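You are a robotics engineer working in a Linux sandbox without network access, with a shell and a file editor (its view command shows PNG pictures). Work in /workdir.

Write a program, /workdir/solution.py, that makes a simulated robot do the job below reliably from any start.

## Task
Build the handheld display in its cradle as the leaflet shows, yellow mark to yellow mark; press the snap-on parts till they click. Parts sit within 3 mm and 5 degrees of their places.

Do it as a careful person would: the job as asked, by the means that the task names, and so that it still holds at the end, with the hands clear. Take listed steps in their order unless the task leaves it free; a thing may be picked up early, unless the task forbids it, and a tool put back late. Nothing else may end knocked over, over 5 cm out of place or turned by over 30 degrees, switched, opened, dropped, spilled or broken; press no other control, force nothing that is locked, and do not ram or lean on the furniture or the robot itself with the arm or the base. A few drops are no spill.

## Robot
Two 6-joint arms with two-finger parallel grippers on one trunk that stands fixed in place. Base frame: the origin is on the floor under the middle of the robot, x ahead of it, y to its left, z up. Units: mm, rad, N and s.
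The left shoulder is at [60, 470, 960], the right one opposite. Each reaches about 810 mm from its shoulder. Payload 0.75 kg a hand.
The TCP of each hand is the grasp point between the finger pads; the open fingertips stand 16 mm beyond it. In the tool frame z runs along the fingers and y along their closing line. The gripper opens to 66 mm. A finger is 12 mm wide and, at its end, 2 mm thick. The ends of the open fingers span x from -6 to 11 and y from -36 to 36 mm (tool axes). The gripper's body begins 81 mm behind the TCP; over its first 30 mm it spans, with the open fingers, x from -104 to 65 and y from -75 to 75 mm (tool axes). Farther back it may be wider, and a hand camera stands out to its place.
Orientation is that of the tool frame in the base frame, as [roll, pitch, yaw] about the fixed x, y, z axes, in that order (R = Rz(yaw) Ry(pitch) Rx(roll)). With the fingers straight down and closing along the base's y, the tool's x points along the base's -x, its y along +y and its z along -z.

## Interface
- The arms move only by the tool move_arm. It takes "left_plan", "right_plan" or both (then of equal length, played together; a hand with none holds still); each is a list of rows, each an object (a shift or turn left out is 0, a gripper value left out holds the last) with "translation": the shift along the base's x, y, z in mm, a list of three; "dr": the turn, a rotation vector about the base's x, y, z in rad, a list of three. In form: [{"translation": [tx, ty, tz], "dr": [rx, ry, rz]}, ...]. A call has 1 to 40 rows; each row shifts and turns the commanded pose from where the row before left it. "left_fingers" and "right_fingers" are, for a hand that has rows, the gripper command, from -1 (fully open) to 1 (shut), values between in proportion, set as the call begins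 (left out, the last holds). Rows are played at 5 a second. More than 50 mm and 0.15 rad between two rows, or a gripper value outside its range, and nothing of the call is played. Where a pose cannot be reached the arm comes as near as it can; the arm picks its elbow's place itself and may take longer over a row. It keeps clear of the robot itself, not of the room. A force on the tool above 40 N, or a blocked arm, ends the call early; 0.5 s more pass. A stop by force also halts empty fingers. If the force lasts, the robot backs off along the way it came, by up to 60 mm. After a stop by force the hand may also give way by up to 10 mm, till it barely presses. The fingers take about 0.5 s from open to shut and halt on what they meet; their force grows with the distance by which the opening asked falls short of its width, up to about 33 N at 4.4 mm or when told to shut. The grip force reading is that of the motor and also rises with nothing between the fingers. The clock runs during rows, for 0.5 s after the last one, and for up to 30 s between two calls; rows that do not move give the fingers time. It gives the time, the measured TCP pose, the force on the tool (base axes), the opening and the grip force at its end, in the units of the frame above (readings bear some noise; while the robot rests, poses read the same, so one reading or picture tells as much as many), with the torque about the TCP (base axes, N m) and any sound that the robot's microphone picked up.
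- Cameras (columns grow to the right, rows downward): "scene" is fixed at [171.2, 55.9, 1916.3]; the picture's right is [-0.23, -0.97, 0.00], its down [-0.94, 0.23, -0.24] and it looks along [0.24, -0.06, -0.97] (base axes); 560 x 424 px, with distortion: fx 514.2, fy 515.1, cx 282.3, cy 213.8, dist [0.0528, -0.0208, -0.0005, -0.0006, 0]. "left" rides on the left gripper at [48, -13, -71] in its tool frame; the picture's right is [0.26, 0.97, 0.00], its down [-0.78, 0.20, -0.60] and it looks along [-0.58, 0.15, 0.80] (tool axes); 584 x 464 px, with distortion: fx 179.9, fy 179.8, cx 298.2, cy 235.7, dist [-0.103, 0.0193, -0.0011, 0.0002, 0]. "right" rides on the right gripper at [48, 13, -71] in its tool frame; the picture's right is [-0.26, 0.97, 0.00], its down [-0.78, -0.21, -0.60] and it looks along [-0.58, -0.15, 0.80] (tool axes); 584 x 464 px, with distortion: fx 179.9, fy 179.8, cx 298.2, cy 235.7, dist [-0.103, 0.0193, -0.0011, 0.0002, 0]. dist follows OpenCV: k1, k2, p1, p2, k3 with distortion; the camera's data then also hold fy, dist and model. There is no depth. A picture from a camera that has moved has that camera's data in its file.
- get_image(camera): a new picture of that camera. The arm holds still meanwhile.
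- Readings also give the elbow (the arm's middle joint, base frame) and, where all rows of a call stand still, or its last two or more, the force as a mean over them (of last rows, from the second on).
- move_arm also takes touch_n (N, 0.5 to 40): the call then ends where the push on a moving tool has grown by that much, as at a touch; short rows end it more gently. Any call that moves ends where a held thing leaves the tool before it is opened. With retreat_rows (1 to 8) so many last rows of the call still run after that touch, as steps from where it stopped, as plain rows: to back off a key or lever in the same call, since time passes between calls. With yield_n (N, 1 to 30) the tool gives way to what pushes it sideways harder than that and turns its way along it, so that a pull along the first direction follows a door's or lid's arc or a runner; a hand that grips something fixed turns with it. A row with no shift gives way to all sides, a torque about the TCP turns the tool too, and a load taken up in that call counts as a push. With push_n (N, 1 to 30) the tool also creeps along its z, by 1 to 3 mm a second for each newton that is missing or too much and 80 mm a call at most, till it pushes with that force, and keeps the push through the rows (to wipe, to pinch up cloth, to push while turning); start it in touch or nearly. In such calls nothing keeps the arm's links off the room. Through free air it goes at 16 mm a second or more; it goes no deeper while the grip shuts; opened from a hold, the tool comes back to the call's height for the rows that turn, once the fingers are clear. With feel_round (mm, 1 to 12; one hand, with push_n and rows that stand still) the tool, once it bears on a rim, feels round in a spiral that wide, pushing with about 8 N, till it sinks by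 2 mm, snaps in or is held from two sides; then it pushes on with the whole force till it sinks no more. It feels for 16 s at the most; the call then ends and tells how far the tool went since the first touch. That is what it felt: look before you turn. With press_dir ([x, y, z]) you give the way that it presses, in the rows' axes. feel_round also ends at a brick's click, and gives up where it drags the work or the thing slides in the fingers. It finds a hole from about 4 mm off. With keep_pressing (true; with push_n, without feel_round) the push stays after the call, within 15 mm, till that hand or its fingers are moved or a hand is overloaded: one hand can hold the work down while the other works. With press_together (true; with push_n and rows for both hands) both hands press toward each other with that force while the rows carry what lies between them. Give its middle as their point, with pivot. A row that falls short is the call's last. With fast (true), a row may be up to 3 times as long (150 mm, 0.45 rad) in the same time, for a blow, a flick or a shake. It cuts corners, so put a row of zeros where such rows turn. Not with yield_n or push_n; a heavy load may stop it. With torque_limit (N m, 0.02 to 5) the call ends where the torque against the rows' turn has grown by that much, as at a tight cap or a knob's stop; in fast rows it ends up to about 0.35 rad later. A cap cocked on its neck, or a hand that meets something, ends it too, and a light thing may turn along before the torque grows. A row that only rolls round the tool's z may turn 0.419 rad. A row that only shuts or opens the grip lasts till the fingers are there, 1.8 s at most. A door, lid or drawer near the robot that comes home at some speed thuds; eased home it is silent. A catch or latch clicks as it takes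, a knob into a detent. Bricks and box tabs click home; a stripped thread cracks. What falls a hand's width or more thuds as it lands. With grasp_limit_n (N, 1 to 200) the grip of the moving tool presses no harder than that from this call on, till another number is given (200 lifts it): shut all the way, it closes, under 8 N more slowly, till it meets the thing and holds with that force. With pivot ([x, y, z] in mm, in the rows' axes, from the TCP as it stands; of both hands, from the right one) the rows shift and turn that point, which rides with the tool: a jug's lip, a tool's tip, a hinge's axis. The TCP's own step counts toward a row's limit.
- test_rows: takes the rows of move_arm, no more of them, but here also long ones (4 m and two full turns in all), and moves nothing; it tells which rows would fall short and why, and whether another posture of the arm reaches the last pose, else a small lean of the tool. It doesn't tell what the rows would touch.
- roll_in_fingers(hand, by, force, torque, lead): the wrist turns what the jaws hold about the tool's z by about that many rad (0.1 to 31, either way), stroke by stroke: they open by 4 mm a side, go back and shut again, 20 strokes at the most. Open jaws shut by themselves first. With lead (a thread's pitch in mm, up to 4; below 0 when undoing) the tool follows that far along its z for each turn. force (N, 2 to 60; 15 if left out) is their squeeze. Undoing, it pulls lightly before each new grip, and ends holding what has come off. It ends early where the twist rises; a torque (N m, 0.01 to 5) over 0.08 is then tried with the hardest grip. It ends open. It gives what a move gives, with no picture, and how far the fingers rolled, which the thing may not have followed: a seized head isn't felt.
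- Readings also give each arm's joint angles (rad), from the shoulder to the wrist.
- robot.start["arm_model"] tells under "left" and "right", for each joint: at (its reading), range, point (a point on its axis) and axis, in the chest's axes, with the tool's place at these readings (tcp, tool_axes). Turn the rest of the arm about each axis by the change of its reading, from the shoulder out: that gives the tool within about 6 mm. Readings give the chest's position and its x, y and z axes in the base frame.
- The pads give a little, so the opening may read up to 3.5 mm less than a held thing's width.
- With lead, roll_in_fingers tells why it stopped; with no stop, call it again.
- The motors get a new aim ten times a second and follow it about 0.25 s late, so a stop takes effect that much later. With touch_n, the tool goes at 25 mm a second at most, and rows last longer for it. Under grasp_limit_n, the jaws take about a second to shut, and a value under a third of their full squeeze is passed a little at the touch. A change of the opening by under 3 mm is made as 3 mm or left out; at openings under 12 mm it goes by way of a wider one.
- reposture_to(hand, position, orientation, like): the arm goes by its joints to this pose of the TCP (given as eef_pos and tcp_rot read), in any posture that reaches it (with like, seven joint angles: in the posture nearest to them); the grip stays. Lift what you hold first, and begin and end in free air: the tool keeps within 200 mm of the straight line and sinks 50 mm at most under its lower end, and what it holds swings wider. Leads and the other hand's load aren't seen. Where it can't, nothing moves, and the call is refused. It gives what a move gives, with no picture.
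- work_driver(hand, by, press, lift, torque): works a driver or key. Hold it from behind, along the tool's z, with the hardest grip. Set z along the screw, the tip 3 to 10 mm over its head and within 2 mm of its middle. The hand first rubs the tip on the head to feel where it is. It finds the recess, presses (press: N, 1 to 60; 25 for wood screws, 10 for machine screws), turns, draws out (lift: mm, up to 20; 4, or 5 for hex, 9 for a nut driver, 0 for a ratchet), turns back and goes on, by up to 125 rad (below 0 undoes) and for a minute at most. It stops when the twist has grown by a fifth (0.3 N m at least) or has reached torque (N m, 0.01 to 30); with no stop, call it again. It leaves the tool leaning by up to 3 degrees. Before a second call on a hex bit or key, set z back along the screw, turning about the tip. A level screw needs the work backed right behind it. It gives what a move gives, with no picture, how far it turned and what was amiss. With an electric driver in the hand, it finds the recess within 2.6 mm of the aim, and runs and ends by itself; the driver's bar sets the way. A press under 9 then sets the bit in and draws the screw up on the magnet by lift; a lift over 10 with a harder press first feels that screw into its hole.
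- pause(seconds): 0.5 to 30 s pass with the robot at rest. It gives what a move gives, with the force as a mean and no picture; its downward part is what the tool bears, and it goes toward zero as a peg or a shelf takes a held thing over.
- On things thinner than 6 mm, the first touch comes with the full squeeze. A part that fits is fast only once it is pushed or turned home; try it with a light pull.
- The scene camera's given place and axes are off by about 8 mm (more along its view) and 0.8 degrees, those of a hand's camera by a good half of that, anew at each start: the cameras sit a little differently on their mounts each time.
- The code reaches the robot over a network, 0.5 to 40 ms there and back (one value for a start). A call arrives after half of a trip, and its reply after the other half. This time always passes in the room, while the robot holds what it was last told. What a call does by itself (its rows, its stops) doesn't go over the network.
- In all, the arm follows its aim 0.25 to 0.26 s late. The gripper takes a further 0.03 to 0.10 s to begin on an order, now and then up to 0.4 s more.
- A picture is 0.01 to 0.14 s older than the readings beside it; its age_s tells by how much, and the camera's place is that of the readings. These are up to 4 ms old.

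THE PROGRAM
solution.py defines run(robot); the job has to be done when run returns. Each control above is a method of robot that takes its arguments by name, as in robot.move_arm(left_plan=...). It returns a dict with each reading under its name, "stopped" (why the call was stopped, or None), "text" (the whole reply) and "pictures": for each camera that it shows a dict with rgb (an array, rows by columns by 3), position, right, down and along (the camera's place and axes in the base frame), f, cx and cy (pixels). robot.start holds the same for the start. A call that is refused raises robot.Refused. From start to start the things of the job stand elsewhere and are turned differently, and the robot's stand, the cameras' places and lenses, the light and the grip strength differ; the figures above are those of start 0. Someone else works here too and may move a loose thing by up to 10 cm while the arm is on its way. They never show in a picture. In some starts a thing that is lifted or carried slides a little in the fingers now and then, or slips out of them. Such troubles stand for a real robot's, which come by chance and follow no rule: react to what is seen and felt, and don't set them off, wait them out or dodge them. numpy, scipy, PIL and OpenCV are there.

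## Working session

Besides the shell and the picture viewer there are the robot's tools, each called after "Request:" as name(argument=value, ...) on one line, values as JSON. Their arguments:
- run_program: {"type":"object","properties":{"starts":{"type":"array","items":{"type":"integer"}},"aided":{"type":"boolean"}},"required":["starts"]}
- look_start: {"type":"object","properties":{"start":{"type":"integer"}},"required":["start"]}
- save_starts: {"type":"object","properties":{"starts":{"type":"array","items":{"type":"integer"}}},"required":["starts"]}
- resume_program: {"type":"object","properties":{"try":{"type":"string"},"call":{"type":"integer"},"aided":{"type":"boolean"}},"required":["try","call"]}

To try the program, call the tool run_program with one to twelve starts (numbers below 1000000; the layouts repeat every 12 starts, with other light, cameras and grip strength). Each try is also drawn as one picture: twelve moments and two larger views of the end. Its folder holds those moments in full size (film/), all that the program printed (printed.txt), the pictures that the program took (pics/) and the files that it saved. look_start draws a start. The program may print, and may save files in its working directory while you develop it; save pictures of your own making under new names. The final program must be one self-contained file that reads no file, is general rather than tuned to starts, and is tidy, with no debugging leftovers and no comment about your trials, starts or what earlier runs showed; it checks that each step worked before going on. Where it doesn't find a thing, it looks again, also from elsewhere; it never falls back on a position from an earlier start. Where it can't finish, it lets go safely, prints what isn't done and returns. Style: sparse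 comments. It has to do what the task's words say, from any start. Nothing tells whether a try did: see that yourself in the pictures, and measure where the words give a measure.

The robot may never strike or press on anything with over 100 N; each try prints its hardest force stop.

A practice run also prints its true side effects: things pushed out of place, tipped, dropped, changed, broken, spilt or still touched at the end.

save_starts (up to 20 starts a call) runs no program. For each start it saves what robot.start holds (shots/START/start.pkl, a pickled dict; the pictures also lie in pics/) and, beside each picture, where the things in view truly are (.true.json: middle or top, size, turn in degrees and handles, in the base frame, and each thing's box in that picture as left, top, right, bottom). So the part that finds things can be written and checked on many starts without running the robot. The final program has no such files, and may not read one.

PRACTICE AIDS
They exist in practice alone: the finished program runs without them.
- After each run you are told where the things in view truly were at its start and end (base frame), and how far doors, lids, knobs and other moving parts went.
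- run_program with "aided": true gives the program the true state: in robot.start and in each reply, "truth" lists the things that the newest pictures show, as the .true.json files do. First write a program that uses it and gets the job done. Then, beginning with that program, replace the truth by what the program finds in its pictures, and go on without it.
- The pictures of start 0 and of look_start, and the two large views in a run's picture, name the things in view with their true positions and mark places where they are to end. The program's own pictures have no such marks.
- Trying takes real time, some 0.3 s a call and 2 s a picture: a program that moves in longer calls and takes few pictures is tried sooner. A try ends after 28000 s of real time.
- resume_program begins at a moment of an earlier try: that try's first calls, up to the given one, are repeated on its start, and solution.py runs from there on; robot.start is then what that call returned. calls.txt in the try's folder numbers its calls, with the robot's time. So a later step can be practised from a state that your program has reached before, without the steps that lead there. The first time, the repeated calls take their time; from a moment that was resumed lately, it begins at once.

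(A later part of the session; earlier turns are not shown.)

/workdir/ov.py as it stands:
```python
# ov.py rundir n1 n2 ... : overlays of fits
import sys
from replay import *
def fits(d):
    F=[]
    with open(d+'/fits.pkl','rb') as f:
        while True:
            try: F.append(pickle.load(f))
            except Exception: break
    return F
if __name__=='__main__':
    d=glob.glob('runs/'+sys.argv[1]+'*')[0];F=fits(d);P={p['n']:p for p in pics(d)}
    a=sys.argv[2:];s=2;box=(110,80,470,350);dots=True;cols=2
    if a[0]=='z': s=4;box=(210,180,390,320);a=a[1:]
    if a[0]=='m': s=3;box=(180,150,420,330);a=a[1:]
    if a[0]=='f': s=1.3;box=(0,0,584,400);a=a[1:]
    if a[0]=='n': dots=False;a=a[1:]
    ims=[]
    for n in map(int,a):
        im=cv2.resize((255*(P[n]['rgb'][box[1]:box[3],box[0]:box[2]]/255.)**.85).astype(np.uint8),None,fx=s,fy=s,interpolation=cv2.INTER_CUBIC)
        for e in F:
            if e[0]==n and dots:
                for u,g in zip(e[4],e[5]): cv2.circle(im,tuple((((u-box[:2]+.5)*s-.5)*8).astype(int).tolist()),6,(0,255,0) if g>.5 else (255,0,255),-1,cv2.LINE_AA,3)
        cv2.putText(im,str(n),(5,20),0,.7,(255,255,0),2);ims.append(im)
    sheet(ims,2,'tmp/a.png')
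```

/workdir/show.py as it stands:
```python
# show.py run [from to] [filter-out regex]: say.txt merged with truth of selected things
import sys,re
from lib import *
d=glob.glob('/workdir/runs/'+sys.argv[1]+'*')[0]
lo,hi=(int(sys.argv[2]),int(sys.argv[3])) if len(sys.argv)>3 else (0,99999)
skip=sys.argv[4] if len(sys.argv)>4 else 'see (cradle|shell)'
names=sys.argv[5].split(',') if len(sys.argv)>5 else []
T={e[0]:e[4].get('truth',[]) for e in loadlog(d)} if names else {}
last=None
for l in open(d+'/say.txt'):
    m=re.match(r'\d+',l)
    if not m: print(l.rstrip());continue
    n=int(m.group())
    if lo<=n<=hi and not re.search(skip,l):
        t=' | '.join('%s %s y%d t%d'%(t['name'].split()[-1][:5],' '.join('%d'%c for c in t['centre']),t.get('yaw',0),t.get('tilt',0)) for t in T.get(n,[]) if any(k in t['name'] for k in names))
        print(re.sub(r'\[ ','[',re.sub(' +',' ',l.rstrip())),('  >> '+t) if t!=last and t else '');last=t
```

```bash
cd /workdir && python3 show.py 044_start179 570 750 'see|nudge|shade' "board" | cut -c1-240 | head -80
```

```text
574 gripped 45.1 19.4 [-3.8 -0.4 1. ]   >> board 472 325 772 y-86 t0
579 DROPPED board [471. 308.8 845.1] [446.6 114.4 844.7]   >> board 497 302 768 y-89 t21
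579 TROUBLE harness drop 
585 sight [] 
590 sight [] 
594 sight [(0.61, [489.0, 302.0, 752.0], 'board'), (0.61, [489.0, 301.0, 753.0], 'board'), (0.37, [489.0, 301.0, 753.0], 'board')] 
598 sight [(0.61, [489.0, 301.0, 754.0], 'board'), (0.6, [489.0, 301.0, 754.0], 'board'), (0.29, [477.0, 311.0, 744.0], 'flipped board')] 
598 adopt board 0.61 [489.2 300.6 754.3] -89 21 
599 board left [30. 0. 0. 0.] 
611 TROUBLE the fingers do not get down beside the board 
617 sight [(0.66, [489.0, 300.0, 754.0], 'board'), (0.66, [489.0, 300.0, 754.0], 'board'), (0.66, [489.0, 300.0, 754.0], 'board')] 
621 sight [(0.6, [489.0, 300.0, 754.0], 'board'), (0.6, [489.0, 300.0, 754.0], 'board'), (0.6, [489.0, 300.0, 754.0], 'board')] 
621 adopt board 0.6 [488.7 300.4 754.1] -89 21 
622 board left [30. 0. 0. 0.] 
636 TROUBLE the fingers do not get down beside the board 
642 sight [(0.65, [488.0, 300.0, 754.0], 'board'), (0.65, [488.0, 300.0, 754.0], 'board'), (0.65, [488.0, 300.0, 754.0], 'board')] 
646 sight [(0.59, [488.0, 301.0, 754.0], 'board'), (0.59, [488.0, 301.0, 754.0], 'board'), (0.59, [488.0, 301.0, 754.0], 'board')] 
646 adopt board 0.59 [488.4 300.6 754.2] -89 21 
647 board left [30. 0. 0. 0.] 
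660 TROUBLE the fingers do not get down beside the board 
666 sight [(0.65, [488.0, 301.0, 754.0], 'board'), (0.65, [488.0, 301.0, 754.0], 'board'), (0.65, [488.0, 301.0, 754.0], 'board')] 
670 sight [(0.61, [488.0, 301.0, 754.0], 'board'), (0.61, [488.0, 301.0, 754.0], 'board'), (0.35, [488.0, 301.0, 754.0], 'board')] 
670 adopt board 0.61 [488. 300.9 754. ] -89 21 
671 board left [30. 0. 0. 0.] 
683 TROUBLE the fingers do not get down beside the board 
689 sight [(0.66, [488.0, 301.0, 753.0], 'board'), (0.65, [488.0, 301.0, 754.0], 'board'), (0.65, [488.0, 301.0, 754.0], 'board')] 
692 sight [(0.6, [488.0, 301.0, 754.0], 'board'), (0.6, [488.0, 301.0, 754.0], 'board'), (0.41, [487.0, 341.0, 754.0], 'board')] 
692 adopt board 0.6 [487.6 301. 754. ] -89 21 
693 retrieve board left 40 (np.float64(-27.0), 3.5) 6 0.0 24.0 False 
700 TROUBLE the board is not where it was   >> board 506 302 772 y-89 t41
707 sight [(0.65, [490.0, 300.0, 753.0], 'board'), (0.65, [490.0, 300.0, 753.0], 'board'), (0.65, [490.0, 300.0, 753.0], 'board')]   >> board 498 301 767 y-88 t19
711 sight [(0.62, [490.0, 300.0, 754.0], 'board'), (0.62, [490.0, 300.0, 754.0], 'board'), (0.62, [490.0, 300.0, 754.0], 'board')] 
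711 adopt board 0.62 [489.6 300.3 753.6] -89 20 
712 board left [30. 0. 0. 0.] 
724 TROUBLE the fingers do not get down beside the board 
730 sight [(0.65, [490.0, 300.0, 753.0], 'board'), (0.65, [490.0, 300.0, 753.0], 'board'), (0.65, [490.0, 300.0, 753.0], 'board')] 
734 sight [(0.59, [489.0, 300.0, 754.0], 'board'), (0.59, [489.0, 300.0, 754.0], 'board'), (0.59, [489.0, 300.0, 754.0], 'board')] 
734 adopt board 0.59 [489.4 300.1 753.6] -89 20 
735 board left [30. 0. 0. 0.] 
748 TROUBLE the fingers do not get down beside the board 
748 RESULT FAIL 7 board [('uit board', [498.0, 301.0, 767.0], -88.0, 19)] 
748 ALL DONE 
```

```bash
cd /workdir && python3 show.py 044_start179 598 706 'see (cradle|shell)|shade' "board" | cut -c1-200 | head -90; cat ov2.py | head -40
```

```text
598 see panel holder OK 0.39 n398 s1 [-1. 0.5 0.3 2.2 1. 0.8]   >> board 497 302 768 y-89 t21
598 sight [(0.61, [489.0, 301.0, 754.0], 'board'), (0.6, [489.0, 301.0, 754.0], 'board'), (0.29, [477.0, 311.0, 744.0], 'flipped board')] 
598 adopt board 0.61 [489.2 300.6 754.3] -89 21 
599 see board OK 0.64 n633 s2 [0.9 0.9 2.9 7.3 -3.5 -3.5] 
599 board left [30. 0. 0. 0.] 
604 see board OK 0.70 n605 s18 [-1.3 -1.2 -3. -4.3 1.2 2.7] 
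607 see board OK 0.69 n621 s2 [0.2 0.1 -1. -0.8 -1.9 1.2] 
607 nudge [1.2 0.3 14.6] F [-5.1 0.9 2.1] 
608 nudge [-0.1 0.2 11. ] F [3.8 -0.6 1.4] 
609 nudge [-0.9 -0.4 7.8] F [-3.2 1.6 2.5] 
610 nudge [-0.4 -0.1 5.2] F [-10.4 0. 3.2] 
611 nudge [0.7 0. 4.9] F [0. 1.2 6.2] 
611 TROUBLE the fingers do not get down beside the board 
617 see panel holder OK 0.40 n385 s1 [-0.6 0.4 0.2 0.2 -0.5 1.6] 
617 sight [(0.66, [489.0, 300.0, 754.0], 'board'), (0.66, [489.0, 300.0, 754.0], 'board'), (0.66, [489.0, 300.0, 754.0], 'board')] 
621 see panel holder OK 0.38 n419 s0 [0.3 -0. 0. 0.8 -0.2 -0.8] 
621 sight [(0.6, [489.0, 300.0, 754.0], 'board'), (0.6, [489.0, 300.0, 754.0], 'board'), (0.6, [489.0, 300.0, 754.0], 'board')] 
621 adopt board 0.6 [488.7 300.4 754.1] -89 21 
622 see board OK 0.64 n634 s3 [2. 0.6 3.4 3.7 -10.4 -1.5] 
622 board left [30. 0. 0. 0.] 
627 see board OK 0.69 n605 s27 [-2.8 -0.7 -2.4 -0. 5. 3.4] 
630 see board OK 0.68 n619 s1 [0.2 0. -0.9 0.3 0.7 0.5] 
630 nudge [1.3 0.2 14.5] F [-7.4 0.8 3. ] 
631 nudge [0.3 0.4 10.8] F [4.2 0.5 1.2] 
632 nudge [-0.2 -0.3 8.8] F [-2.3 1.6 3. ] 
633 nudge [-0.3 -0.5 5.7] F [-1.5 0.2 3.7] 
634 nudge [0.1 -0.2 4.9] F [1. -0.7 4.3] 
635 nudge [0.2 -0.1 4.7] F [-1.3 -0.1 5.6] 
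636 nudge [0.5 -0.2 4.5] F [-4.2 0.2 9.6] 
636 TROUBLE the fingers do not get down beside the board 
642 see panel holder OK 0.39 n405 s0 [-0.2 0.2 0.2 0. 0.1 2.4] 
642 sight [(0.65, [488.0, 300.0, 754.0], 'board'), (0.65, [488.0, 300.0, 754.0], 'board'), (0.65, [488.0, 300.0, 754.0], 'board')] 
646 see panel holder OK 0.37 n401 s0 [0.1 0. 0.2 1.1 0.3 -0.9] 
646 sight [(0.59, [488.0, 301.0, 754.0], 'board'), (0.59, [488.0, 301.0, 754.0], 'board'), (0.59, [488.0, 301.0, 754.0], 'board')] 
646 adopt board 0.59 [488.4 300.6 754.2] -89 21 
647 see board OK 0.64 n634 s2 [1.5 0.9 2.9 7.6 -3.3 -4.2] 
647 board left [30. 0. 0. 0.] 
652 see board OK 0.71 n599 s15 [-1.8 -1. -1.8 -1.1 -0.8 3.2] 
655 see board OK 0.67 n618 s4 [-0.5 -0.3 -1. -0.4 -2.5 1.9] 
655 nudge [0.3 -0.4 13.9] F [-9.5 2.7 3.9] 
656 nudge [0.9 0.5 11.3] F [-5.1 0.9 3.2] 
657 nudge [-0. -0.1 7.6] F [4.1 0.3 1.9] 
658 nudge [-0.6 0.2 5.2] F [0.4 -0.7 2.2] 
659 nudge [-0.3 0.1 4.7] F [0.4 1.8 6.5] 
660 nudge [-0.1 -0.1 4.5] F [-1.2 2.7 8.2] 
660 TROUBLE the fingers do not get down beside the board 
666 see panel holder OK 0.39 n403 s1 [-0.1 0.4 0.1 -0.5 -0.1 2.4] 
666 sight [(0.65, [488.0, 301.0, 754.0], 'board'), (0.65, [488.0, 301.0, 754.0], 'board'), (0.65, [488.0, 301.0, 754.0], 'board')] 
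670 see panel holder OK 0.40 n411 s0 [0.3 -0.1 -0. 0.2 0.1 -1.1] 
670 sight [(0.61, [488.0, 301.0, 754.0], 'board'), (0.61, [488.0, 301.0, 754.0], 'board'), (0.35, [488.0, 301.0, 754.0], 'board')] 
670 adopt board 0.61 [488. 300.9 754. ] -89 21 
671 see board OK 0.64 n629 s2 [0.3 1.5 3.2 9. -5. -2. ] 
671 board left [30. 0. 0. 0.] 
676 see board OK 0.70 n605 s5 [-0.1 -0.7 -1.6 -1.9 -1.1 0.3] 
679 see board OK 0.68 n621 s3 [0. -0.6 -0.9 -1.2 -1.8 0.4] 
679 nudge [0.6 0.2 13.6] F [-9.2 1.2 2.3] 
680 nudge [0.2 0.1 9.8] F [3.8 0. 1. ] 
681 nudge [-0.2 0.3 8.1] F [-1.8 0.5 2.8] 
682 nudge [-0.5 0.2 5. ] F [-6.9 2.5 4.2] 
683 nudge [-0.1 -0.2 4.6] F [-2.1 1.3 6.7] 
683 TROUBLE the fingers do not get down beside the board 
689 see panel holder OK 0.39 n409 s0 [-0.2 0.3 0. -0.3 0.1 1.1] 
689 sight [(0.66, [488.0, 301.0, 753.0], 'board'), (0.65, [488.0, 301.0, 754.0], 'board'), (0.65, [488.0, 301.0, 754.0], 'board')] 
692 see panel holder OK 0.37 n397 s0 [0.2 -0.2 -0.1 0.9 1.1 -1. ] 
692 sight [(0.6, [488.0, 301.0, 754.0], 'board'), (0.6, [488.0, 301.0, 754.0], 'board'), (0.41, [487.0, 341.0, 754.0], 'board')] 
692 adopt board 0.6 [487.6 301. 754. ] -89 21 
693 see board OK 0.65 n637 s1 [-0.9 -2. -1.3 -3.6 -1.1 1.9] 
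693 retrieve board left 40 (np.float64(-27.0), 3.5) 6 0.0 24.0 False 
697 see board OK 0.70 n557 s31 [1.3 2.6 2.1 3.2 -5.1 -5.1] 
700 see board NO 0.26 n611 s0 [-0.9 1.2 0.3 1. 1.4 -3.3]   >> board 506 302 772 y-89 t41
700 TROUBLE the board is not where it was 
# ov2.py [z|m|f] [n] RUN:call[:kind] ...
import sys
from ov import *
a=sys.argv[1:];s=2;box=(110,60,470,330);dots=True;C={}
if a[0]=='z': s=4;box=(210,180,390,320);a=a[1:]
if a[0]=='m': s=2;box=(170,110,430,330);a=a[1:]
if a[0]=='f': s=1.2;box=(0,0,584,400);a=a[1:]
if a[0]=='n': dots=False;a=a[1:]
ims=[]
for x in a:
    r,n,*k=x.split(':');n=int(n);d=sorted(glob.glob('runs/*'+r))[-1] if len(r)==3 else glob.glob('runs/'+r+'*')[0]
    if d not in C: C={d:(fits(d),{p['n']:p for p in pics(d)})}
    F,P=C[d];n=min(m for m in P if m>=n)
    im=cv2.resize((255*(P[n]['rgb'][box[1]:box[3],box[0]:box[2]]/255.)**.85).astype(np.uint8),None,fx=s,fy=s,interpolation=cv2.INTER_CUBIC)
    for e in F:
        if e[0]==n and dots and (not k or k[0] in e[2]):
            for u,g in zip(e[4],e[5]): cv2.circle(im,tuple((((u-box[:2]+.5)*s-.5)*8).astype(int).tolist()),6,(0,255,0) if g>.5 else (255,0,255),-1,cv2.LINE_AA,3)
    cv2.putText(im,r[-3:]+':'+str(n),(5,20),0,.7,(255,255,0),2);ims.append(im)
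sheet(ims,3 if s*(box[2]-box[0])<600 else 2,'tmp/a.png')
```

```bash
cd /workdir && cat src/c_parts.py; cat exp20.py; cat devjob.py
```

```text
# ---------------------------------------------------------------- the parts (x towards the yellow end, foot at z = 0)

BENCH_Z = 740.0
BENCH, FOAM, PINK, PAINT = (45, 135, 125), (68, 68, 73), (240, 170, 190), (160, 0, 200)
WHITE, YELLOW, RED, BLACK = (245, 245, 240), (238, 212, 70), (228, 85, 82), (15, 15, 15)
SIDES = (-1, 1)
POSTS = [(60 * i, 15 * j) for i in SIDES for j in SIDES]
PEDESTALS = {"board": (90, 26, -50, -85), "frame": (50, 28, 95, -85), "light guide": (44, 26, -92, 0),
             "diffuser": (44, 26, 0, 0), "screen": (44, 26, 92, 0), "bezel": (60, 38, 0, 85)}


def guide(length, width, x, y, z0, z1, z2, vague=False):
    """A white bar with a roof."""
    ridge = rect(length, 0.2, x, y) if length > width else rect(0.2, width, x, y)
    return Solid(loft((rect(length, width, x, y), z0), (rect(length, width, x, y), z1), (ridge, z2)), WHITE, vague=vague)


def cradle_shape():
    return Shape([slab(rect(196.2, 103.3), 0, 8.5, (205, 212, 215)), slab(rect(10, 40, 91.2), 8.5, 8.7, (240, 228, 110)),
                  *(guide(7, 43.5, 79.6 * i, 0, 8.5, 13.9, 18.9, True) for i in SIDES),
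                  *(guide(27, 7, 57 * i, 33.15 * j, 8.5, 13.9, 18.9, True) for i in SIDES for j in SIDES),
                  *(slab(disc(3.6, 90.5 * i, 44.3 * j), 8.5, 8.8, (70, 72, 75)) for i in SIDES for j in SIDES)])


def shell_shape():
    grey, dark = (95, 100, 108), (60, 64, 70)
    return Shape([
        slab(rect(150, 57.7, corner=4), 0.5, 12.8, grey, [slab(rect(144.4, 52, corner=1.5), 3.7, 12.81, edges=False)]),
        slab(disc(35, 30.2), 3.7, 6.5, (125, 130, 138), [slab(disc(29.4, 30.2), 3.69, 6.51, dark)]),
        slab(rect(6.2, 24.3, 2.2), 3.7, 4.5, RED), slab(rect(3, 24, 74), 8, 14.4, YELLOW),
        *(slab(disc(4.7, *p), 3.7, 21.5, (125, 100, 25)) for p in POSTS),
        *(Solid(loft((disc(4.7, *p), 21.5), (disc(2.4, *p), 24)), (200, 160, 60)) for p in POSTS),
        *(slab(rect(1.7, 44.5, 71.5 * i), 3.7, 15.2, dark, edges=False) for i in SIDES),
        *(slab(rect(23.7, 1.7, 58 * i, 25.1 * j), 3.7, 15.2, dark, edges=False) for i in SIDES for j in SIDES)])


def board_shape():
    steel = (185, 190, 190)
    keys = [body for y in (-16, 0, 16) for body in (
        slab(rect(8, 8, 27, y), 1.6, 7.5, steel), slab(disc(6.6, 27, y), 7.5, 19.7, (45, 45, 48)),
        slab(disc(4.5, 27, y), 19.7, 24.4, WHITE))]
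    return Shape([
        slab(rect(137, 46), 0, 1.6, (58, 140, 85), [slab(disc(5.6, *p), -0.01, 1.61) for p in POSTS]),
        *(guide(2.7, 16, x, 0, 1.6, 4, 6.2) for x in (-50.3, 10.3)),
        *(guide(12, 2.7, x, 17.5 * j, 1.6, 4, 6.2) for x in (-40, 0) for j in SIDES),
        slab(rect(14, 14, -30), 1.6, 1.7, (75, 75, 80)), *keys, slab(rect(14, 12, 54), 1.6, 9.3, steel),
        slab(disc(8.5, 54), 9.3, 19.2, (110, 140, 130)), slab(disc(4.4, 54), 19.2, 28.6, (150, 160, 160))])


def frame_shape():
    notches = [slab(rect(21.4, 6.72, 0, 19.65 * j), 3.19, 12.01) for j in SIDES]
    return Shape([slab(rect(68, 46), 3.2, 12, WHITE, [slab(rect(59.2, 41.2), 5.8, 12.01, WHITE, edges=False), *notches]),
                  slab(rect(56, 31), 0, 3.2, WHITE)])


def bezel_shape():
    return Shape([slab(rect(72.4, 50.4), 4, 5, (135, 150, 155), [slab(rect(54, 35), 3.99, 5.01)]),
                  slab(rect(72.4, 50.4), 0, 4, (80, 85, 90), [slab(rect(70, 48), -0.01, 4.01)])])


def cover_shape():
    holes = [disc(11.6, 54), rect(54, 35, -20), *(disc(9.6, 27, y) for y in (-16, 0, 16))]
    return Shape([slab(rect(150, 58), 0, 22, (242, 180, 90), [
        *(slab(hole, 19.9, 22.01) for hole in holes), slab(rect(145, 53), -0.01, 20, (90, 60, 30), edges=False)])])


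def finger_shape(side):
    def across(x, z):
        return [(x, side * (-0.1 + (16 - z) * 0.0918), z), (x, side * (1.94 + (16 - z) * 0.405), z)]

    wedge = [p for x, z in ((4.3, 16), (-5.4, 16), (16.1, -40), (14, -50), (-28.2, -50)) for p in across(x, z)]
    knuckle = [(x, side * y, z) for x, z in disc(18.3, 14.6, -49.8) for y in (6.5, 24.9 - (z + 49.8) / 10)]
    heel = [(x, side * y, z) for y in (5.5, 25)
            for x, z in ((-27.5, -47), (-29.6, -54.5), (-27, -57), (-21, -58.8), (15, -58.8), (15, -47))]
    stem = [(x, side * y, z) for x in (-22, 14) for y in (6.7, 26) for z in (-55, -85)]
    return Shape([Solid(np.add(pts, (3.1, 0, 0.5)), BLACK, edges=sharp)
                  for pts, sharp in ((wedge, True), (knuckle, True), (heel, False), (stem, False))], 1.5)


def bore(colour):
    return [slab(disc(5.4), -0.01, 6, np.multiply(colour, 0.25), edges=False)]


def cap_shape(colour):
    return Shape([slab(disc(12.8), 0, 12, colour, bore(colour))], 1.5)


def rolled(shape, angle):
    """The shape as it lies after rolling about its y axis. At a right angle its foot is towards -x."""
    def moved(solid):
        return Solid(apply(T, solid.pts), solid.colour, [moved(cut) for cut in solid.cuts], solid.has_edges)

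    T = twist(np.array([0, 0, 0, 0, angle, 0]))
    corners = apply(T, shape.corners)
    T[:3, 3] = -(corners[:, 0].min() + corners[:, 0].max()) / 2, 0, -corners[:, 2].min()
    return Shape([moved(solid) for solid in shape.solids], 1.5, shape.glossy)


SHAPES = {
    "panel holder": Shape([slab(rect(284, 244), 0, 5, FOAM), *(slab(rect(*p), 5, 17, PINK) for p in PEDESTALS.values())]),
    "peg holder": Shape([slab(rect(208, 96), 0, 6, FOAM)]),
    "cradle": cradle_shape(),
    "shell": shell_shape(),
    "speaker": Shape([slab(disc(28), 0, 9.9, (190, 200, 200)), slab(disc(24.3), 9.9, 10, (72, 75, 78))]),
    "held speaker": Shape([slab(disc(25.6), 0, 10, (72, 75, 78))]),
    "battery": Shape([slab(rect(44, 33.5, -2.8), 0, 9.8, (90, 145, 230)), slab(rect(5.6, 33.5, 22), 0, 9.8, RED),
                      slab(rect(34, 4.5, -3), 9.8, 9.82, (140, 175, 235), edges=False)]),
    "spacer": Shape([slab(disc(12), 0, 13, WHITE, [slab(disc(5.5), -0.01, 13.01, (110, 110, 110))])], 1.5),
    "board": board_shape(),
    "frame": frame_shape(),
    "light guide": Shape([slab(rect(58, 40), 0, 3, (190, 230, 245))]),
    "diffuser": Shape([slab(rect(58, 40), 0, 1, WHITE)]),
    "screen": Shape([slab(rect(58, 40), 0, 2, (38, 42, 46)), slab(rect(4.2, 28.4, -26.9), 2, 2.2, (215, 160, 50))],
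                    glossy=True),
    "bezel": bezel_shape(),
    "cover": cover_shape(),
    "red cap": cap_shape(RED),
    "yellow cap": cap_shape(YELLOW),
    "green cap": cap_shape((80, 185, 110)),
    "knob": Shape([slab(disc(21.5), 0.1, 15.9, (35, 37, 42)), slab(disc(21.4), 15.9, 16, (70, 70, 75)),
                   slab(disc(21.4), 0, 0.1, (70, 70, 75), bore((40, 40, 45)), edges=False)], 1.5),
}
SMALL = ("spacer", "red cap", "yellow cap", "green cap", "knob")
TIPPED = {"tipped " + kind: rolled(SHAPES[kind], np.pi / 2) for kind in (*SMALL, "speaker")}
BORED = SMALL[1:]
FLIPPED = {"flipped " + kind: rolled(SHAPES[kind], np.pi) for kind in (*BORED, "speaker", "screen", "board")}
SHAPES.update(TIPPED | FLIPPED)
FINGERS = [finger_shape(side) for side in SIDES]


def floor(colour):
    return [(Shape([slab(rect(300, 300), -1, 0, colour, edges=False)]), np.eye(4))]


SHADOW = (Shape([slab(rect(2000, 2000), -1, 0.05, np.multiply(BENCH, 0.65), edges=False)]), flat(0, 0, BENCH_Z))


def rest(kind=None):
    """What lies right under a part that waits on a foam holder."""
    depth = 8 if kind == "bezel" else 12 if kind else 0
    solids = [slab(rect(190, 120) if kind else rect(60, 60), -depth - 5, -depth, FOAM, edges=False)]
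    if kind:
        solids.append(slab(rect(*PEDESTALS[kind][:2]), -depth, 12 - depth, PINK))
    return [(Shape([solid]), np.eye(4)) for solid in solids]


# where on the two holders the parts wait
HOLDERS = {"panel holder": {kind: pedestal[2:] for kind, pedestal in PEDESTALS.items()},
           "peg holder": {"red cap": (-78, 25), "yellow cap": (-26, 25), "green cap": (26, 25), "knob": (78, 25)}}

# for each part: the height of its foot while it waits, what it waits on, and the turn after which it looks alike
WAITING = {
    **{kind: (740, [], 2 * np.pi) for kind in (*HOLDERS, "cradle", "shell", "cover", "battery")}, "speaker": (740, [], 0),
    **{kind: (757, rest(kind), 2 * np.pi) for kind in ("board", "screen")}, "bezel": (753, rest("bezel"), np.pi),
    **{kind: (757, rest(kind), np.pi) for kind in ("frame", "light guide", "diffuser")},
    **{kind: (746, rest(), 0) for kind in SMALL}, **{kind: (740, [], np.pi) for kind in TIPPED}}
WAITING.update({kind: (740, [], WAITING[kind.removeprefix("flipped ")][2]) for kind in FLIPPED})


KEY={'knob':'wheel','red cap':'red key','yellow cap':'yellow key','green cap':'green key','cover':'front cover'}
def tr(kind): return truth(KEY.get(kind,kind))
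DROP={'rows':None}
_play=Arm.play
def _p(self,rows,**o):
    th=DROP.get('thing')
    if DROP['rows'] is not None and th.holder is self and not o:
        k=DROP['rows']
        if len(rows)==1: DROP['rows']=0
        if k<len(rows) or len(rows)==1:
            DROP['rows']=None;origin=self.hand()[:3,3]
            if k>0 and len(rows)>1: _play(self,rows[:k])
            at=self.hand()[:3,3];f=self.side+'_fingers'
            try:
                _play(self,(rows[k:k+7] if len(rows)>1 else [])+[{}]*2,**{f:float(np.clip(1-(self.opening+7)/33,-1,1))})
                _play(self,[{}]*3,**{f:1.0})
            except Lost: pass
            say('DROPPED',th.kind,at,self.hand()[:3,3]);self.lose_control();self.origin=origin
            raise Lost('harness drop')
        DROP['rows']-=len(rows)
    return _play(self,rows,**o)
Arm.play=_p
def main(job,first):
    rng=np.random.default_rng(int(abs(job.things[1].T[0,3])*1e4))
    chosen=set(rng.choice([k for k in range(18) if k!=10],NDROP,replace=False).tolist()) if not FIXED else FIXED
    say('chosen',sorted(chosen))
    for k in range(first,LAST):
        save(job,k);step=STEPS[k]
        if k in chosen:
            DROP['thing']=next((t for t in job.things if t.kind==step.kind and not t.parent),None)
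            DROP['rows']=int(rng.integers(6,58)) if DROP['thing'] else None
        try:
            job.install(step)
            if k in chosen: say('RESULT ok',k,step.kind,tr(step.kind))
        except Trouble as e:
            say('RESULT FAIL',k,step.kind,tr(step.kind))
            if step.kind in('shell','board','frame'): break
            for t in job.things:
                if t.kind.endswith(step.kind) and t.tries:
                    try: job.recover(t)
                    except Trouble: pass
                    t.holder=None;t.parent=job.built['cradle']
        DROP['rows']=None
    say('ALL DONE');job.withdraw()
NDROP=3;FIXED=None
import pickle as _pk, os as _os, time as _tm
np.set_printoptions(precision=1,suppress=True,linewidth=200)
class Log:
    def __init__(s,robot,n=0):
        s.r=robot; s.start=robot.start; s.Refused=robot.Refused; s.f=open('log.pkl','wb'); s.n=n; s.tag=''
        s.put('start',{},robot.start)
    def put(s,name,k,r):
        s.last=r
        _pk.dump((s.n,name,s.tag,k,r),s.f); s.f.flush(); s.n+=1
    def __getattr__(s,name):
        def call(**k):
            r=getattr(s.r,name)(**k); s.put(name,k,r)
            t=r.get('text','')
            for key in ('sound','Sound','hear','click'):
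                if key in t: say('   TEXT',[l for l in t.split('\n') if key in l][:2]);break
            return r
        return call
ALLENDS=False;LOG=None;_F=None;_V=None
def say(*a):
    global _F
    if _F is None: _F=open('say.txt','w')
    print(LOG.n-1 if LOG else '',*a,file=_F,flush=True)
def _ids():
    d={id(v):('g',k) for k,v in globals().items() if isinstance(v,type) and v.__module__==Job.__module__}
    d.update({id(v):('s',k) for k,v in SHAPES.items()});d[id(LOG)]=('r',0)
    d.update({id(v[1]):('w',k) for k,v in WAITING.items() if v[1]})
    return d
def save(job,name):
    ids=_ids()
    class P(_pk.Pickler):
        def persistent_id(s,o): return ('t',STEPS.index(o)) if isinstance(o,Step) and o in STEPS else ('u',tuple(o)) if isinstance(o,Step) else ('n',0) if isinstance(o,(Fit,View)) else ids.get(id(o))
    with open('cp_%s.pkl'%name,'wb') as f:
        _pk.dump(LOG.n-1,f);P(f).dump(job)
    say('CHECKPOINT',name)
def restore(path):
    class U(_pk.Unpickler):
        def persistent_load(s,p): return {'t':STEPS.__getitem__,'u':lambda k:Step(*k),'g':lambda k:globals()[k],'s':SHAPES.get,'r':lambda k:LOG,'w':lambda k:WAITING[k][1],'n':lambda k:None}[p[0]](p[1])
    with open(path,'rb') as f:
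        n=_pk.load(f);job=U(f).load()
    if not hasattr(job,'ear'):
        job.ear=Ear()
        for a in job.arms: a.ear=job.ear
        for t in job.things: t.__dict__.setdefault('stuck',False)
    if LOG: LOG.n=n+1
    return job
_measure=Scene.measure
def _m(self,arm,view,thing,*a,**k):
    global _V
    thing.surprise=0;T0=thing.pose();t=_tm.time()
    ok=_measure(self,arm,view,thing,*a,**k);f=thing.fit
    say('     see',thing.kind,'OK' if ok else 'NO','%.2f n%d s%.0f'%(f.score,f.count,thing.surprise),untwist(inv(T0)@f.frame)*[1,1,1,1e3,1e3,1e3])
    if _V is None: _V=open('fits.pkl','wb')
    if f.count>=5: _pk.dump((LOG.n-1,arm.side,thing.kind,ok,f.edges.uv+f.edges.normal*0,f.agree,view.T,f.frame,arm.hand(),arm.opening,[(t.kind,t.pose()) for t in self.things]),_V);_V.flush()
    return ok
Scene.measure=_m
def run(robot):
    global LOG
    LOG=robot=Log(robot)
    if 'arm_model' in robot.start and not RESUME:
        job=Job(robot);job.prepare();first=0
    else:
        job=restore(RESUME);first=int(RESUME.split('_')[-1][:-4].strip('p'))
    main(job,first)
def truth(*word):
    return [(t['name'][-9:],t['centre'],t.get('yaw'),t.get('tilt')) for t in LOG.last.get('truth',[]) if any(w in t['name'] for w in word)]
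def main(job,first):
    try:
        for k in range(first,LAST):
            save(job,k);job.install(STEPS[k])
        save(job,LAST);say('ALL DONE')
    except Trouble as e: print('GAVE UP',e);say('GAVE UP',e)
    job.withdraw()
```

```bash
cd /workdir && python3 ov2.py f 179:598 179:604:board 179:607:board 179:700:board
```

```text
(no output)
```

View /workdir/tmp/a.png

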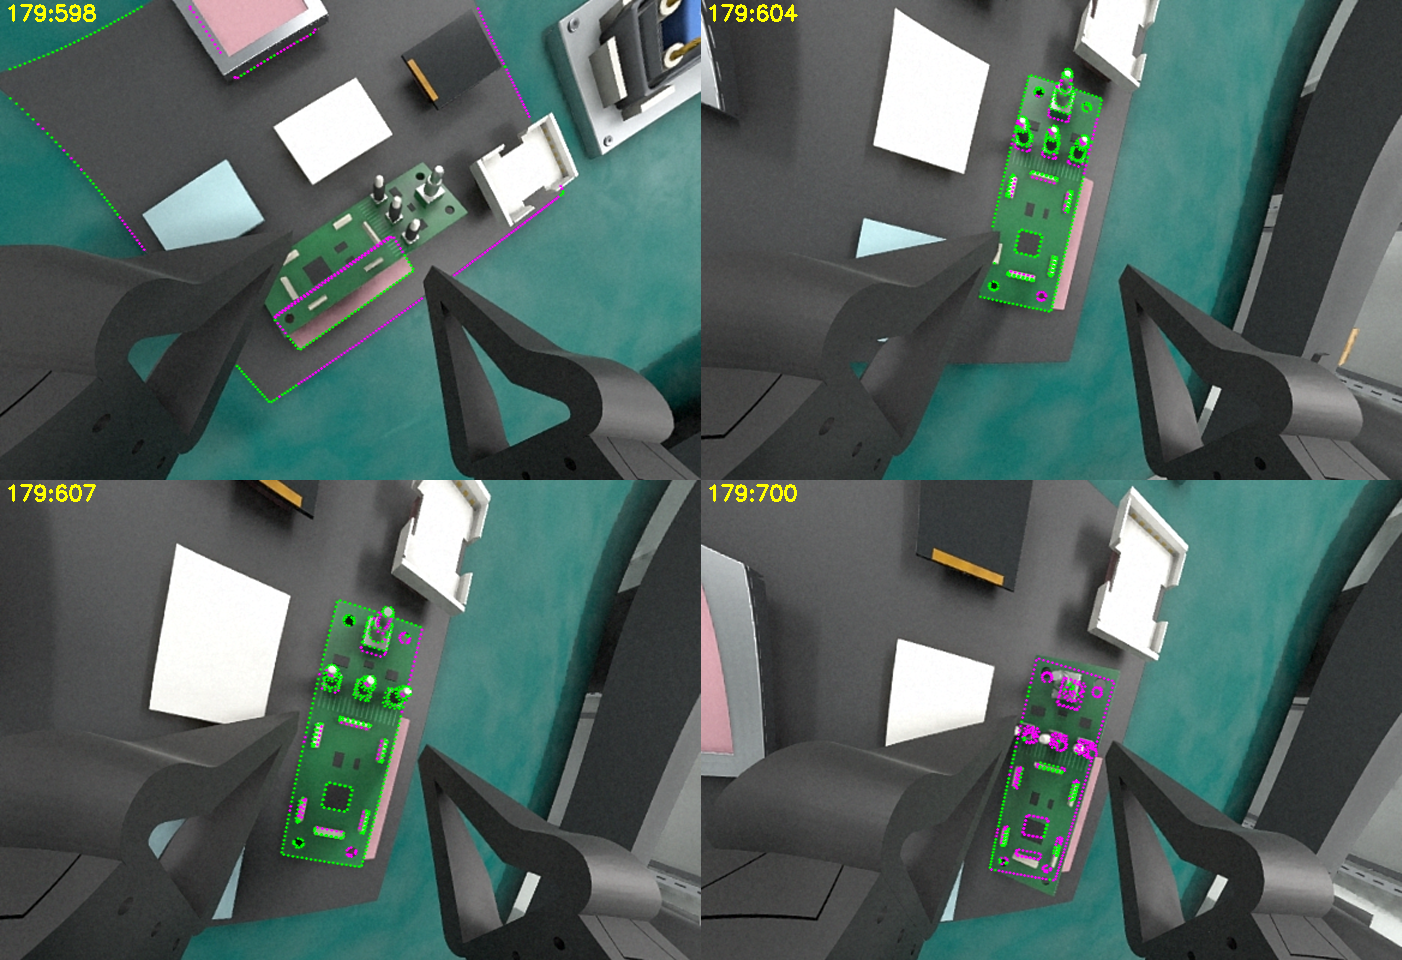

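```bash
cd /workdir && cat exp21.py; cat exp19.py | head -30; cat src/g_scene.py; grep -n CHECKPOINT runs/044_start179/say.txt runs/044_start177/say.txt | tail -30
```

```text
STEPS[7]=STEPS[7]._replace(grip=(0,-5.5),leave=-0.5,short=4)
SWEEP=6
# ---------------------------------------------------------------- the things and how they are seen

class Thing:
    """A body whose pose `T` is given in the base frame, or in the tool frame while a hand holds it."""

    def __init__(self, belief, kind, T):
        self.become(kind)
        self.T, self.holder, self.held_as, self.parent = T, None, None, None
        self.tries, self.strayed, self.stuck, self.doubted = 0, False, False, []
        self.slot = belief.join(self, [2, 2, 0.4, 0.003, 0.003, 0.03 if self.period else 1e-4])

    def become(self, kind):
        self.kind, self.shape = kind, SHAPES[kind]
        self.ground, self.period = WAITING[kind][1:]

    def correct(self, change):
        self.T = self.T @ twist(change)

    def pose(self):
        return self.holder.hand() @ self.T if self.holder else self.T

    def rests_on(self, other):
        return self is other or self.parent is not None and self.parent.rests_on(other)


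class Scene:
    def __init__(self, robot):
        self.belief, self.ear, self.things = Belief(), Ear(), []
        self.arms = [Arm(robot, side, self.belief, self.ear) for side in ("left", "right")]

    def add(self, kind, T):
        self.things.append(Thing(self.belief, kind, T))
        return self.things[-1]

    def bodies(self, without=None):
        return [(t.shape, t.pose()) for t in self.things if t is not without]

    def loosen(self, thing, sigmas):
        """The thing may have shifted, and with it all that rests on it."""
        G = self.belief.rows(*((t.slot, adjoint(inv(t.pose()) @ thing.pose()).T)
                               for t in self.things if t.rests_on(thing))).T * sigmas
        self.belief.P += G @ G.T

    def reset(self, thing, T, sigmas, parent=None, holder=None):
        """Gives the thing a new pose, known to `sigmas` relative to its parent."""
        thing.T, thing.parent, thing.holder = T, parent, holder
        tie = (parent.slot, adjoint(inv(T) @ parent.T)) if parent else (thing.slot, np.zeros((6, 6)))
        self.belief.rewrite(thing.slot, self.belief.rows(tie))
        self.belief.loosen(thing.slot, sigmas)

    @staticmethod
    def evidence(fit, view, softness=1):
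        """The twist that a fit reports, and its covariance with what the models leave out."""
        doubt = np.linalg.inv(fit.info + np.diag([1 / 60 ** 2] * 3 + [1.0] * 3))
        sight = apply(inv(fit.frame), view.T[:3, 3])
        blur = 0.25 * softness / (norm(fit.edges.uv.std(0)) + 1)
        floor = np.diag(np.square([0.1 + 0.0008 * norm(sight)] * 3 + [0.003 + 0.6 * blur] * 2 + [0.002]))
        floor[:3, :3] += np.outer(sight, sight) * (0.001 + blur) ** 2
        return doubt @ fit.pull, doubt + floor

    def measure(self, arm, view, thing, slack=np.zeros(6), least=0.4):
        """Refines the belief with the thing's edges in `view`. If they disagree, it has moved by up to `slack`."""
        frame, view.T = thing.pose(), arm.camera()
        H = self.belief.rows((thing.slot, np.eye(6)), (arm.slot, arm.sensitivity(frame, thing.holder is arm)))
        known = H @ self.belief.P @ H.T
        others = [*self.bodies(thing), *arm.fingers(), *((s, frame @ T) for s, T in thing.ground)]
        others += [SHADOW] * (thing.strayed and not thing.holder)
        shape = shaded(view, SHAPES.get("held " + thing.kind, thing.shape), frame, others) if thing.holder else thing.shape
        doubt = known + np.diag(np.square(slack) + FUZZ ** 2)
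        fit, offset = Fit(view, [(shape, frame)], frame, doubt, others), np.zeros(6)
        if slack[0] > 3 and fit.score < 0.8:
            # The edge of a shadow can pass for the thing's own.
            narrow = np.diag([0.45, 0.45, 1, 1, 1, 0.3])
            for seed in [fit.frame @ flat(*d, 0) for d in 6 * np.r_[np.eye(2), -np.eye(2)]]:
                rival = Fit(view, [(shape, seed)], seed, narrow @ doubt @ narrow, others)
                if rival.score > fit.score + 0.02:
                    fit, offset = rival, untwist(inv(frame) @ seed)
        thing.fit = fit  #D
        if fit.count < 8 or fit.score < least:
            return False
        miss, noise = self.evidence(fit, view, 2.5 if thing.holder and not thing.period else 1)
        miss += offset
        thing.surprise = miss @ np.linalg.solve(known + noise, miss)  #D
        if miss @ np.linalg.solve(doubt + noise, miss) > 22:
            return False
        if miss @ np.linalg.solve(known + noise, miss) > 16:
            self.loosen(thing, slack)
        self.belief.update(H, miss, noise)
        return True

    def fit_fingers(self, arm, view):
        """Finds the camera's place on the gripper from the fingers in its picture."""
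        hand, fingers = arm.hand(), arm.fingers()
        H = self.belief.rows((arm.slot, arm.sensitivity(hand, True)))
        known, view.T = H @ self.belief.P @ H.T, arm.camera()
        seeds = [np.zeros(6)]
        if np.trace(known) > 9:
            seeds += [side * np.r_[d, 0, 0, 0] for d in root(known[:3, :3]).T * 1.3 for side in SIDES]
        fits = [Fit(view, [(s, hand @ twist(d) @ inv(hand) @ T) for s, T in fingers], hand @ twist(d),
                    known + np.diag(FUZZ ** 2), self.bodies()) for d in seeds]
        fit, seed = max(zip(fits, seeds), key=lambda pair: pair[0].score)
        if fit.score > 0.4:
            miss, noise = self.evidence(fit, view)
            self.belief.update(H, miss + seed, noise)
        return fit.score > 0.4

    def assess(self, arm, view, kind, first, lie, ground, scenery=()):
        """Fits a part of this kind near `first`. If it fits, yields a mark for how surely it is there, and its pose."""
        shape, period = SHAPES[kind], WAITING[kind][2]
        S = arm.sensitivity(first, False)
        doubt = S @ self.belief.P[arm.slot, arm.slot] @ S.T + np.diag(np.square([50, 50, *lie, 1]))
        near = np.array([3, 3, np.inf, np.inf, np.inf, max(0.06, 1.7 / norm(shape.high[:2])) if period else 1e-3])
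        doubt = np.linalg.inv(np.linalg.inv(doubt) + np.diag(near ** -2))
        fit = Fit(view, [(shape, first)], first, doubt, [*view.fingers, *scenery, *((s, first @ U) for s, U in ground)])
        if fit.score > 0.3:
            others = [*view.fingers, *scenery, *((s, fit.frame @ U) for s, U in ground)]
            whole = view.shows(view.project(apply(fit.frame, shape.corners))).mean()
            yield fit.score * likeness(view, shape, fit.frame, others) * whole * fit.count / (fit.count + 4), fit.frame

    def candidates(self, arm, view, kind):
        """Places where `view` shows a part of this kind as it waits for its turn, each with its mark."""
        (foot, ground, period), shape = WAITING[kind], SHAPES[kind]
        return [(mark, flat(*T[:2, 3], foot, yaw_of(T)), view)
                for seen in sightings(view, shape, foot, ground, period, 9 if norm(shape.high[:2]) < 18 else 4)
                for first in (seen, seen @ flat(0, 0, 0, np.pi))[:1 + (period > np.pi)]
                for mark, T in self.assess(arm, view, kind, first, (1, 0.005, 0.005), ground)]


FUZZ = np.array([0.3, 0.3, 0.5, 0.005, 0.005, 0.004])


runs/044_start179/say.txt:44:54 CHECKPOINT 0
runs/044_start179/say.txt:127:164 CHECKPOINT 1
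runs/044_start179/say.txt:205:246 CHECKPOINT 2
runs/044_start179/say.txt:258:300 CHECKPOINT 3
runs/044_start179/say.txt:297:341 CHECKPOINT 4
runs/044_start179/say.txt:337:383 CHECKPOINT 5
runs/044_start179/say.txt:463:512 CHECKPOINT 6
runs/044_start179/say.txt:507:558 CHECKPOINT 7
runs/044_start177/say.txt:44:54 CHECKPOINT 0
runs/044_start177/say.txt:80:95 CHECKPOINT 1
runs/044_start177/say.txt:139:157 CHECKPOINT 2
runs/044_start177/say.txt:193:212 CHECKPOINT 3
runs/044_start177/say.txt:232:253 CHECKPOINT 4
runs/044_start177/say.txt:275:298 CHECKPOINT 5
runs/044_start177/say.txt:317:342 CHECKPOINT 6
runs/044_start177/say.txt:356:383 CHECKPOINT 7
runs/044_start177/say.txt:392:421 CHECKPOINT 8
runs/044_start177/say.txt:458:483 CHECKPOINT 9
runs/044_start177/say.txt:552:583 CHECKPOINT 10
runs/044_start177/say.txt:620:652 CHECKPOINT 11
runs/044_start177/say.txt:691:720 CHECKPOINT 12
runs/044_start177/say.txt:770:790 CHECKPOINT 13
runs/044_start177/say.txt:882:887 CHECKPOINT 14
runs/044_start177/say.txt:1225:1177 CHECKPOINT 15
runs/044_start177/say.txt:1321:1264 CHECKPOINT 16
runs/044_start177/say.txt:1394:1327 CHECKPOINT 17
```

```bash
cd /workdir && cat src/a_head.py src/b_solids.py src/e_belief.py; cat t70.py | head -50
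```

```text
"""Assembles the handheld display in its cradle, guided by the two hand cameras."""
from collections import namedtuple
from contextlib import suppress
from copy import copy
from itertools import product

import cv2
import numpy as np
from numpy.lib.stride_tricks import sliding_window_view
from scipy.linalg import block_diag
from scipy.ndimage import gaussian_filter1d
from scipy.optimize import linprog
from scipy.spatial import ConvexHull
from scipy.spatial.transform import Rotation

cv2.setNumThreads(1)
DEG = np.pi / 180
LEVER = np.array([1, 1, 1, 150, 150, 150])


# ---------------------------------------------------------------- poses (4 x 4, mm)

def pose(p=(0, 0, 0), rot=None):
    T = np.eye(4)
    T[:3, 3] = p
    if rot is not None:
        T[:3, :3] = rot
    return T


def rotation(v):
    return cv2.Rodrigues(np.asarray(v, float))[0]


def twist(d):
    return pose(d[:3], rotation(d[3:]))


def untwist(T):
    return np.r_[T[:3, 3], Rotation.from_matrix(T[:3, :3]).as_rotvec()]


def gap(A, B):
    """The shift and the turn from A to B, in the base's axes."""
    return np.r_[B[:3, 3] - A[:3, 3], Rotation.from_matrix(B[:3, :3] @ A[:3, :3].T).as_rotvec()]


def inv(T):
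    return pose(-T[:3, :3].T @ T[:3, 3], T[:3, :3].T)


def apply(T, pts):
    return np.asarray(pts, float) @ T[:3, :3].T + T[:3, 3]


def flat(x, y, z, yaw=0.0):
    return pose((x, y, z), rotation((0, 0, yaw)))


def leaning(heading, lean):
    """Tool axes with the camera's side towards `heading` and the fingers leaning that way by `lean`."""
    return rotation((0, 0, heading)) @ rotation((0, np.pi - lean, 0)) @ rotation((0, 0, np.pi))


def yaw_of(T):
    return np.arctan2(T[1, 0] - T[0, 1], T[0, 0] + T[1, 1])


def tilt_of(T):
    return np.arccos(np.clip(T[2, 2], -1, 1))


def shifted(T, d):
    return pose(T[:3, 3] + d, T[:3, :3])


def wrap(a, period=2 * np.pi):
    return (a + period / 2) % period - period / 2


def norm(v):
    return np.linalg.norm(v, axis=-1)


def adjoint(T):
    """Carries a twist from the frame T to the frame that T is given in."""
    R, (x, y, z) = T[:3, :3], T[:3, 3]
    return np.block([[R, np.array([[0, -z, y], [z, 0, -x], [-y, x, 0]]) @ R], [np.zeros((3, 3)), R]])


def root(covariance):
    values, vectors = np.linalg.eigh(covariance)
    return vectors * np.sqrt(np.maximum(values, 0))


# ---------------------------------------------------------------- solid models

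class Solid:
    """A convex body, less the convex bodies in `cuts`. A vague one looks too different in each light to go by."""

    def __init__(self, pts, colour=None, cuts=(), edges=True, vague=False):
        self.pts, self.cuts, self.has_edges, self.vague = np.asarray(pts, float), cuts, edges and not vague, vague
        self.colour = None if colour is None else np.asarray(colour, float)
        hull = ConvexHull(self.pts)
        eq = hull.equations
        face = (np.abs((eq[:, None] - eq[None]) * [1, 1, 1, 0.02]).max(2) < 2e-3).argmax(1)
        self.planes = eq[np.unique(face)]
        self.centre = (self.pts.min(0) + self.pts.max(0)) / 2
        self.radius = norm(self.pts - self.centre).max()
        self.edges = sorted((*sorted(np.delete(tri, k)), eq[i, :3].tolist(), eq[j, :3].tolist())
                            for i, tri in enumerate(hull.simplices) for k, j in enumerate(hull.neighbors[i])
                            if face[i] < face[j])

    def span(self, origin, rays):
        """Where each ray enters and leaves, and the faces there."""
        slope = rays @ self.planes[:, :3].T
        slope[slope == 0] = 1e-12
        t = -(self.planes[:, :3] @ origin + self.planes[:, 3]) / slope
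        near, far = np.where(slope < 0, t, -np.inf), np.where(slope > 0, t, np.inf)
        i, j, k = near.argmax(1), far.argmin(1), np.arange(len(rays))
        return near[k, i], far[k, j], self.planes[i, :3], self.planes[j, :3]

    def hit(self, origin, rays):
        t, leave, normal, _ = self.span(origin, rays)
        colour = np.tile(self.colour, (len(rays), 1))
        spans = [cut.span(origin, rays) for cut in self.cuts]
        for _ in range(min(len(spans), 2)):
            for cut, (t0, t1, _, n1) in zip(self.cuts, spans):
                inside = (t0 <= t + 1e-6) & (t1 > t)
                t[inside], normal[inside] = t1[inside], -n1[inside]
                colour[inside] = self.colour if cut.colour is None else cut.colour
        return np.where((t < leave) & (t > 0), t, np.inf), normal, colour


class Shape:
    """Solids in one frame, with points along their edges. The first solid is the main one."""

    def __init__(self, solids, step=2.5, glossy=False):
        self.solids, self.face, self.glossy, self.light, rows = solids, solids[0].pts[:, 2].max(), glossy, 1.0, []
        for body in [b for s in solids for b in (s, *s.cuts) if b.has_edges]:
            for i, j, n0, n1 in body.edges:
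                a, d = body.pts[i], body.pts[j] - body.pts[i]
                count = max(1, int(norm(d) / step + 0.37))
                rows += [[*(a + d * (k + 0.5) / count), *(d / count), *n0, *n1] for k in range(count)]
        rows = np.array(rows).reshape(-1, 4, 3)
        self.pts, self.along, self.n0, self.n1 = rows.transpose(1, 0, 2)
        self.sharp = (self.n0 * self.n1).sum(1) < 0.8
        self.corners = np.vstack([s.pts for s in solids])
        self.low, self.high = self.corners.min(0), self.corners.max(0)


def loft(*layers):
    return [(x, y, z) for outline, z in layers for x, y in outline]


def rect(length, width, x=0.0, y=0.0, corner=0.0):
    a, b = length / 2, width / 2
    if not corner:
        return [(x + sx * a, y + sy * b) for sx in (-1, 1) for sy in (-1, 1)]
    return [(x + sx * (a - corner + corner * np.cos(t)), y + sy * (b - corner + corner * np.sin(t)))
            for sx in (-1, 1) for sy in (-1, 1) for t in np.linspace(0, np.pi / 2, 4)]


def disc(diameter, x=0.0, y=0.0):
    n = 12 if diameter < 10 else 20 if diameter < 25 else 32
    r = diameter / 2 / np.cos(0.8 * np.pi / n)
    return [(x + r * np.cos(t), y + r * np.sin(t)) for t in np.arange(n) * 2 * np.pi / n]


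def slab(outline, z0, z1, *looks, **options):
    return Solid(loft((outline, z0), (outline, z1)), *looks, **options)


def cast(scene, origin, rays):
    """Depth, shaded colour and index in `scene` (-1: the bench, -2: something vague) along unit rays."""
    depth = np.where(rays[:, 2] < -1e-3, (BENCH_Z - origin[2]) / np.minimum(rays[:, 2], -1e-3), 1e6)
    colour, owner = np.tile(np.array(BENCH, float), (len(rays), 1)), np.full(len(rays), -1)
    for index, (shape, T) in enumerate(scene):
        o, local = apply(inv(T), origin), rays @ T[:3, :3]
        for solid in shape.solids:
            v = solid.centre - o
            reach = v @ v - solid.radius ** 2
            near = np.flatnonzero(local @ v > np.sqrt(reach)) if reach > 0 else np.arange(len(rays))
            if len(near):
                t, normal, albedo = solid.hit(o, local[near])
                first = t < depth[near]
                k = near[first]
                depth[k], owner[k] = t[first], -2 if solid.vague else index
                colour[k] = shape.light * albedo[first] * (0.6 + 0.4 * np.maximum(normal[first] @ T[2, :3], 0))[:, None]
    return depth, colour, owner


# ---------------------------------------------------------------- what is known

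class Belief:
    """One Kalman filter over the errors of both arms and of every thing's pose."""

    def __init__(self):
        self.P, self.members = np.zeros((0, 0)), []

    def join(self, member, sigmas):
        n = len(self.P)
        self.P = block_diag(self.P, np.diag(np.square(sigmas)))
        self.members.append(member)
        return slice(n, len(self.P))

    def rows(self, *blocks):
        H = np.zeros((len(blocks[0][1]), len(self.P)))
        for slot, block in blocks:
            H[:, slot] += block
        return H

    def loosen(self, slot, sigmas):
        self.P[slot, slot] += np.diag(np.square(sigmas))

    def rewrite(self, slot, H):
        """The errors in `slot` become H times the present errors."""
        self.P[slot] = H @ self.P
        self.P[:, slot] = self.P @ H.T

    def update(self, H, miss, noise):
        gain = np.linalg.solve(H @ self.P @ H.T + noise, H @ self.P).T
        change = gain @ miss
        self.P -= gain @ H @ self.P
        self.P = (self.P + self.P.T) / 2
        for member in self.members:
            member.correct(change[member.slot])


from ev import *
def one2(a):
    tag,d,k,p,truth=a;J,step,thing=state(d,k);arm,v=look(J,p)
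    found=J.recognise(arm,v,step,thing);out=[]
    scene=[*J.bodies(thing),*v.fingers];painted=S.unexplained(v,S.SHAPES[step.kind],scene)
    seen=set()
    for s in found[:8]:
        if s.kind in seen: continue
        seen.add(s.kind)
        sh=S.SHAPES[s.kind];there,gone=S.mismatch(v,S.apply(s.T,sh.corners),[[(sh,s.T),*scene],scene])
        f=S.Fit(v,[(sh,s.T)],s.T,np.diag([.3,.3,.3,.01,.01,.01])**2,[*scene,S.SHADOW])
        a,b,on,_=S.colours(v,sh,s.T,scene)
        out.append('%s %.2f %s fit %.2f like %.2f out %.2f left %.2f seen %s exp %s'%(s.kind,s.mark,s.T[:3,3].round(),f.score,S.likeness(v,sh,s.T,[*scene,S.SHADOW]),S.standing_out(v,painted,sh,s.T,scene),there/gone,np.percentile(a[on].mean(1),[15,50,85]).round(),np.percentile(b[on].mean(1),[15,50,85]).round()))
    return tag+'\n   '+'\n   '.join(out)
if __name__=='__main__':
    with Pool(2) as P:
        for r in P.imap(one2,items(sys.argv[1:])): print(r,flush=True)
```

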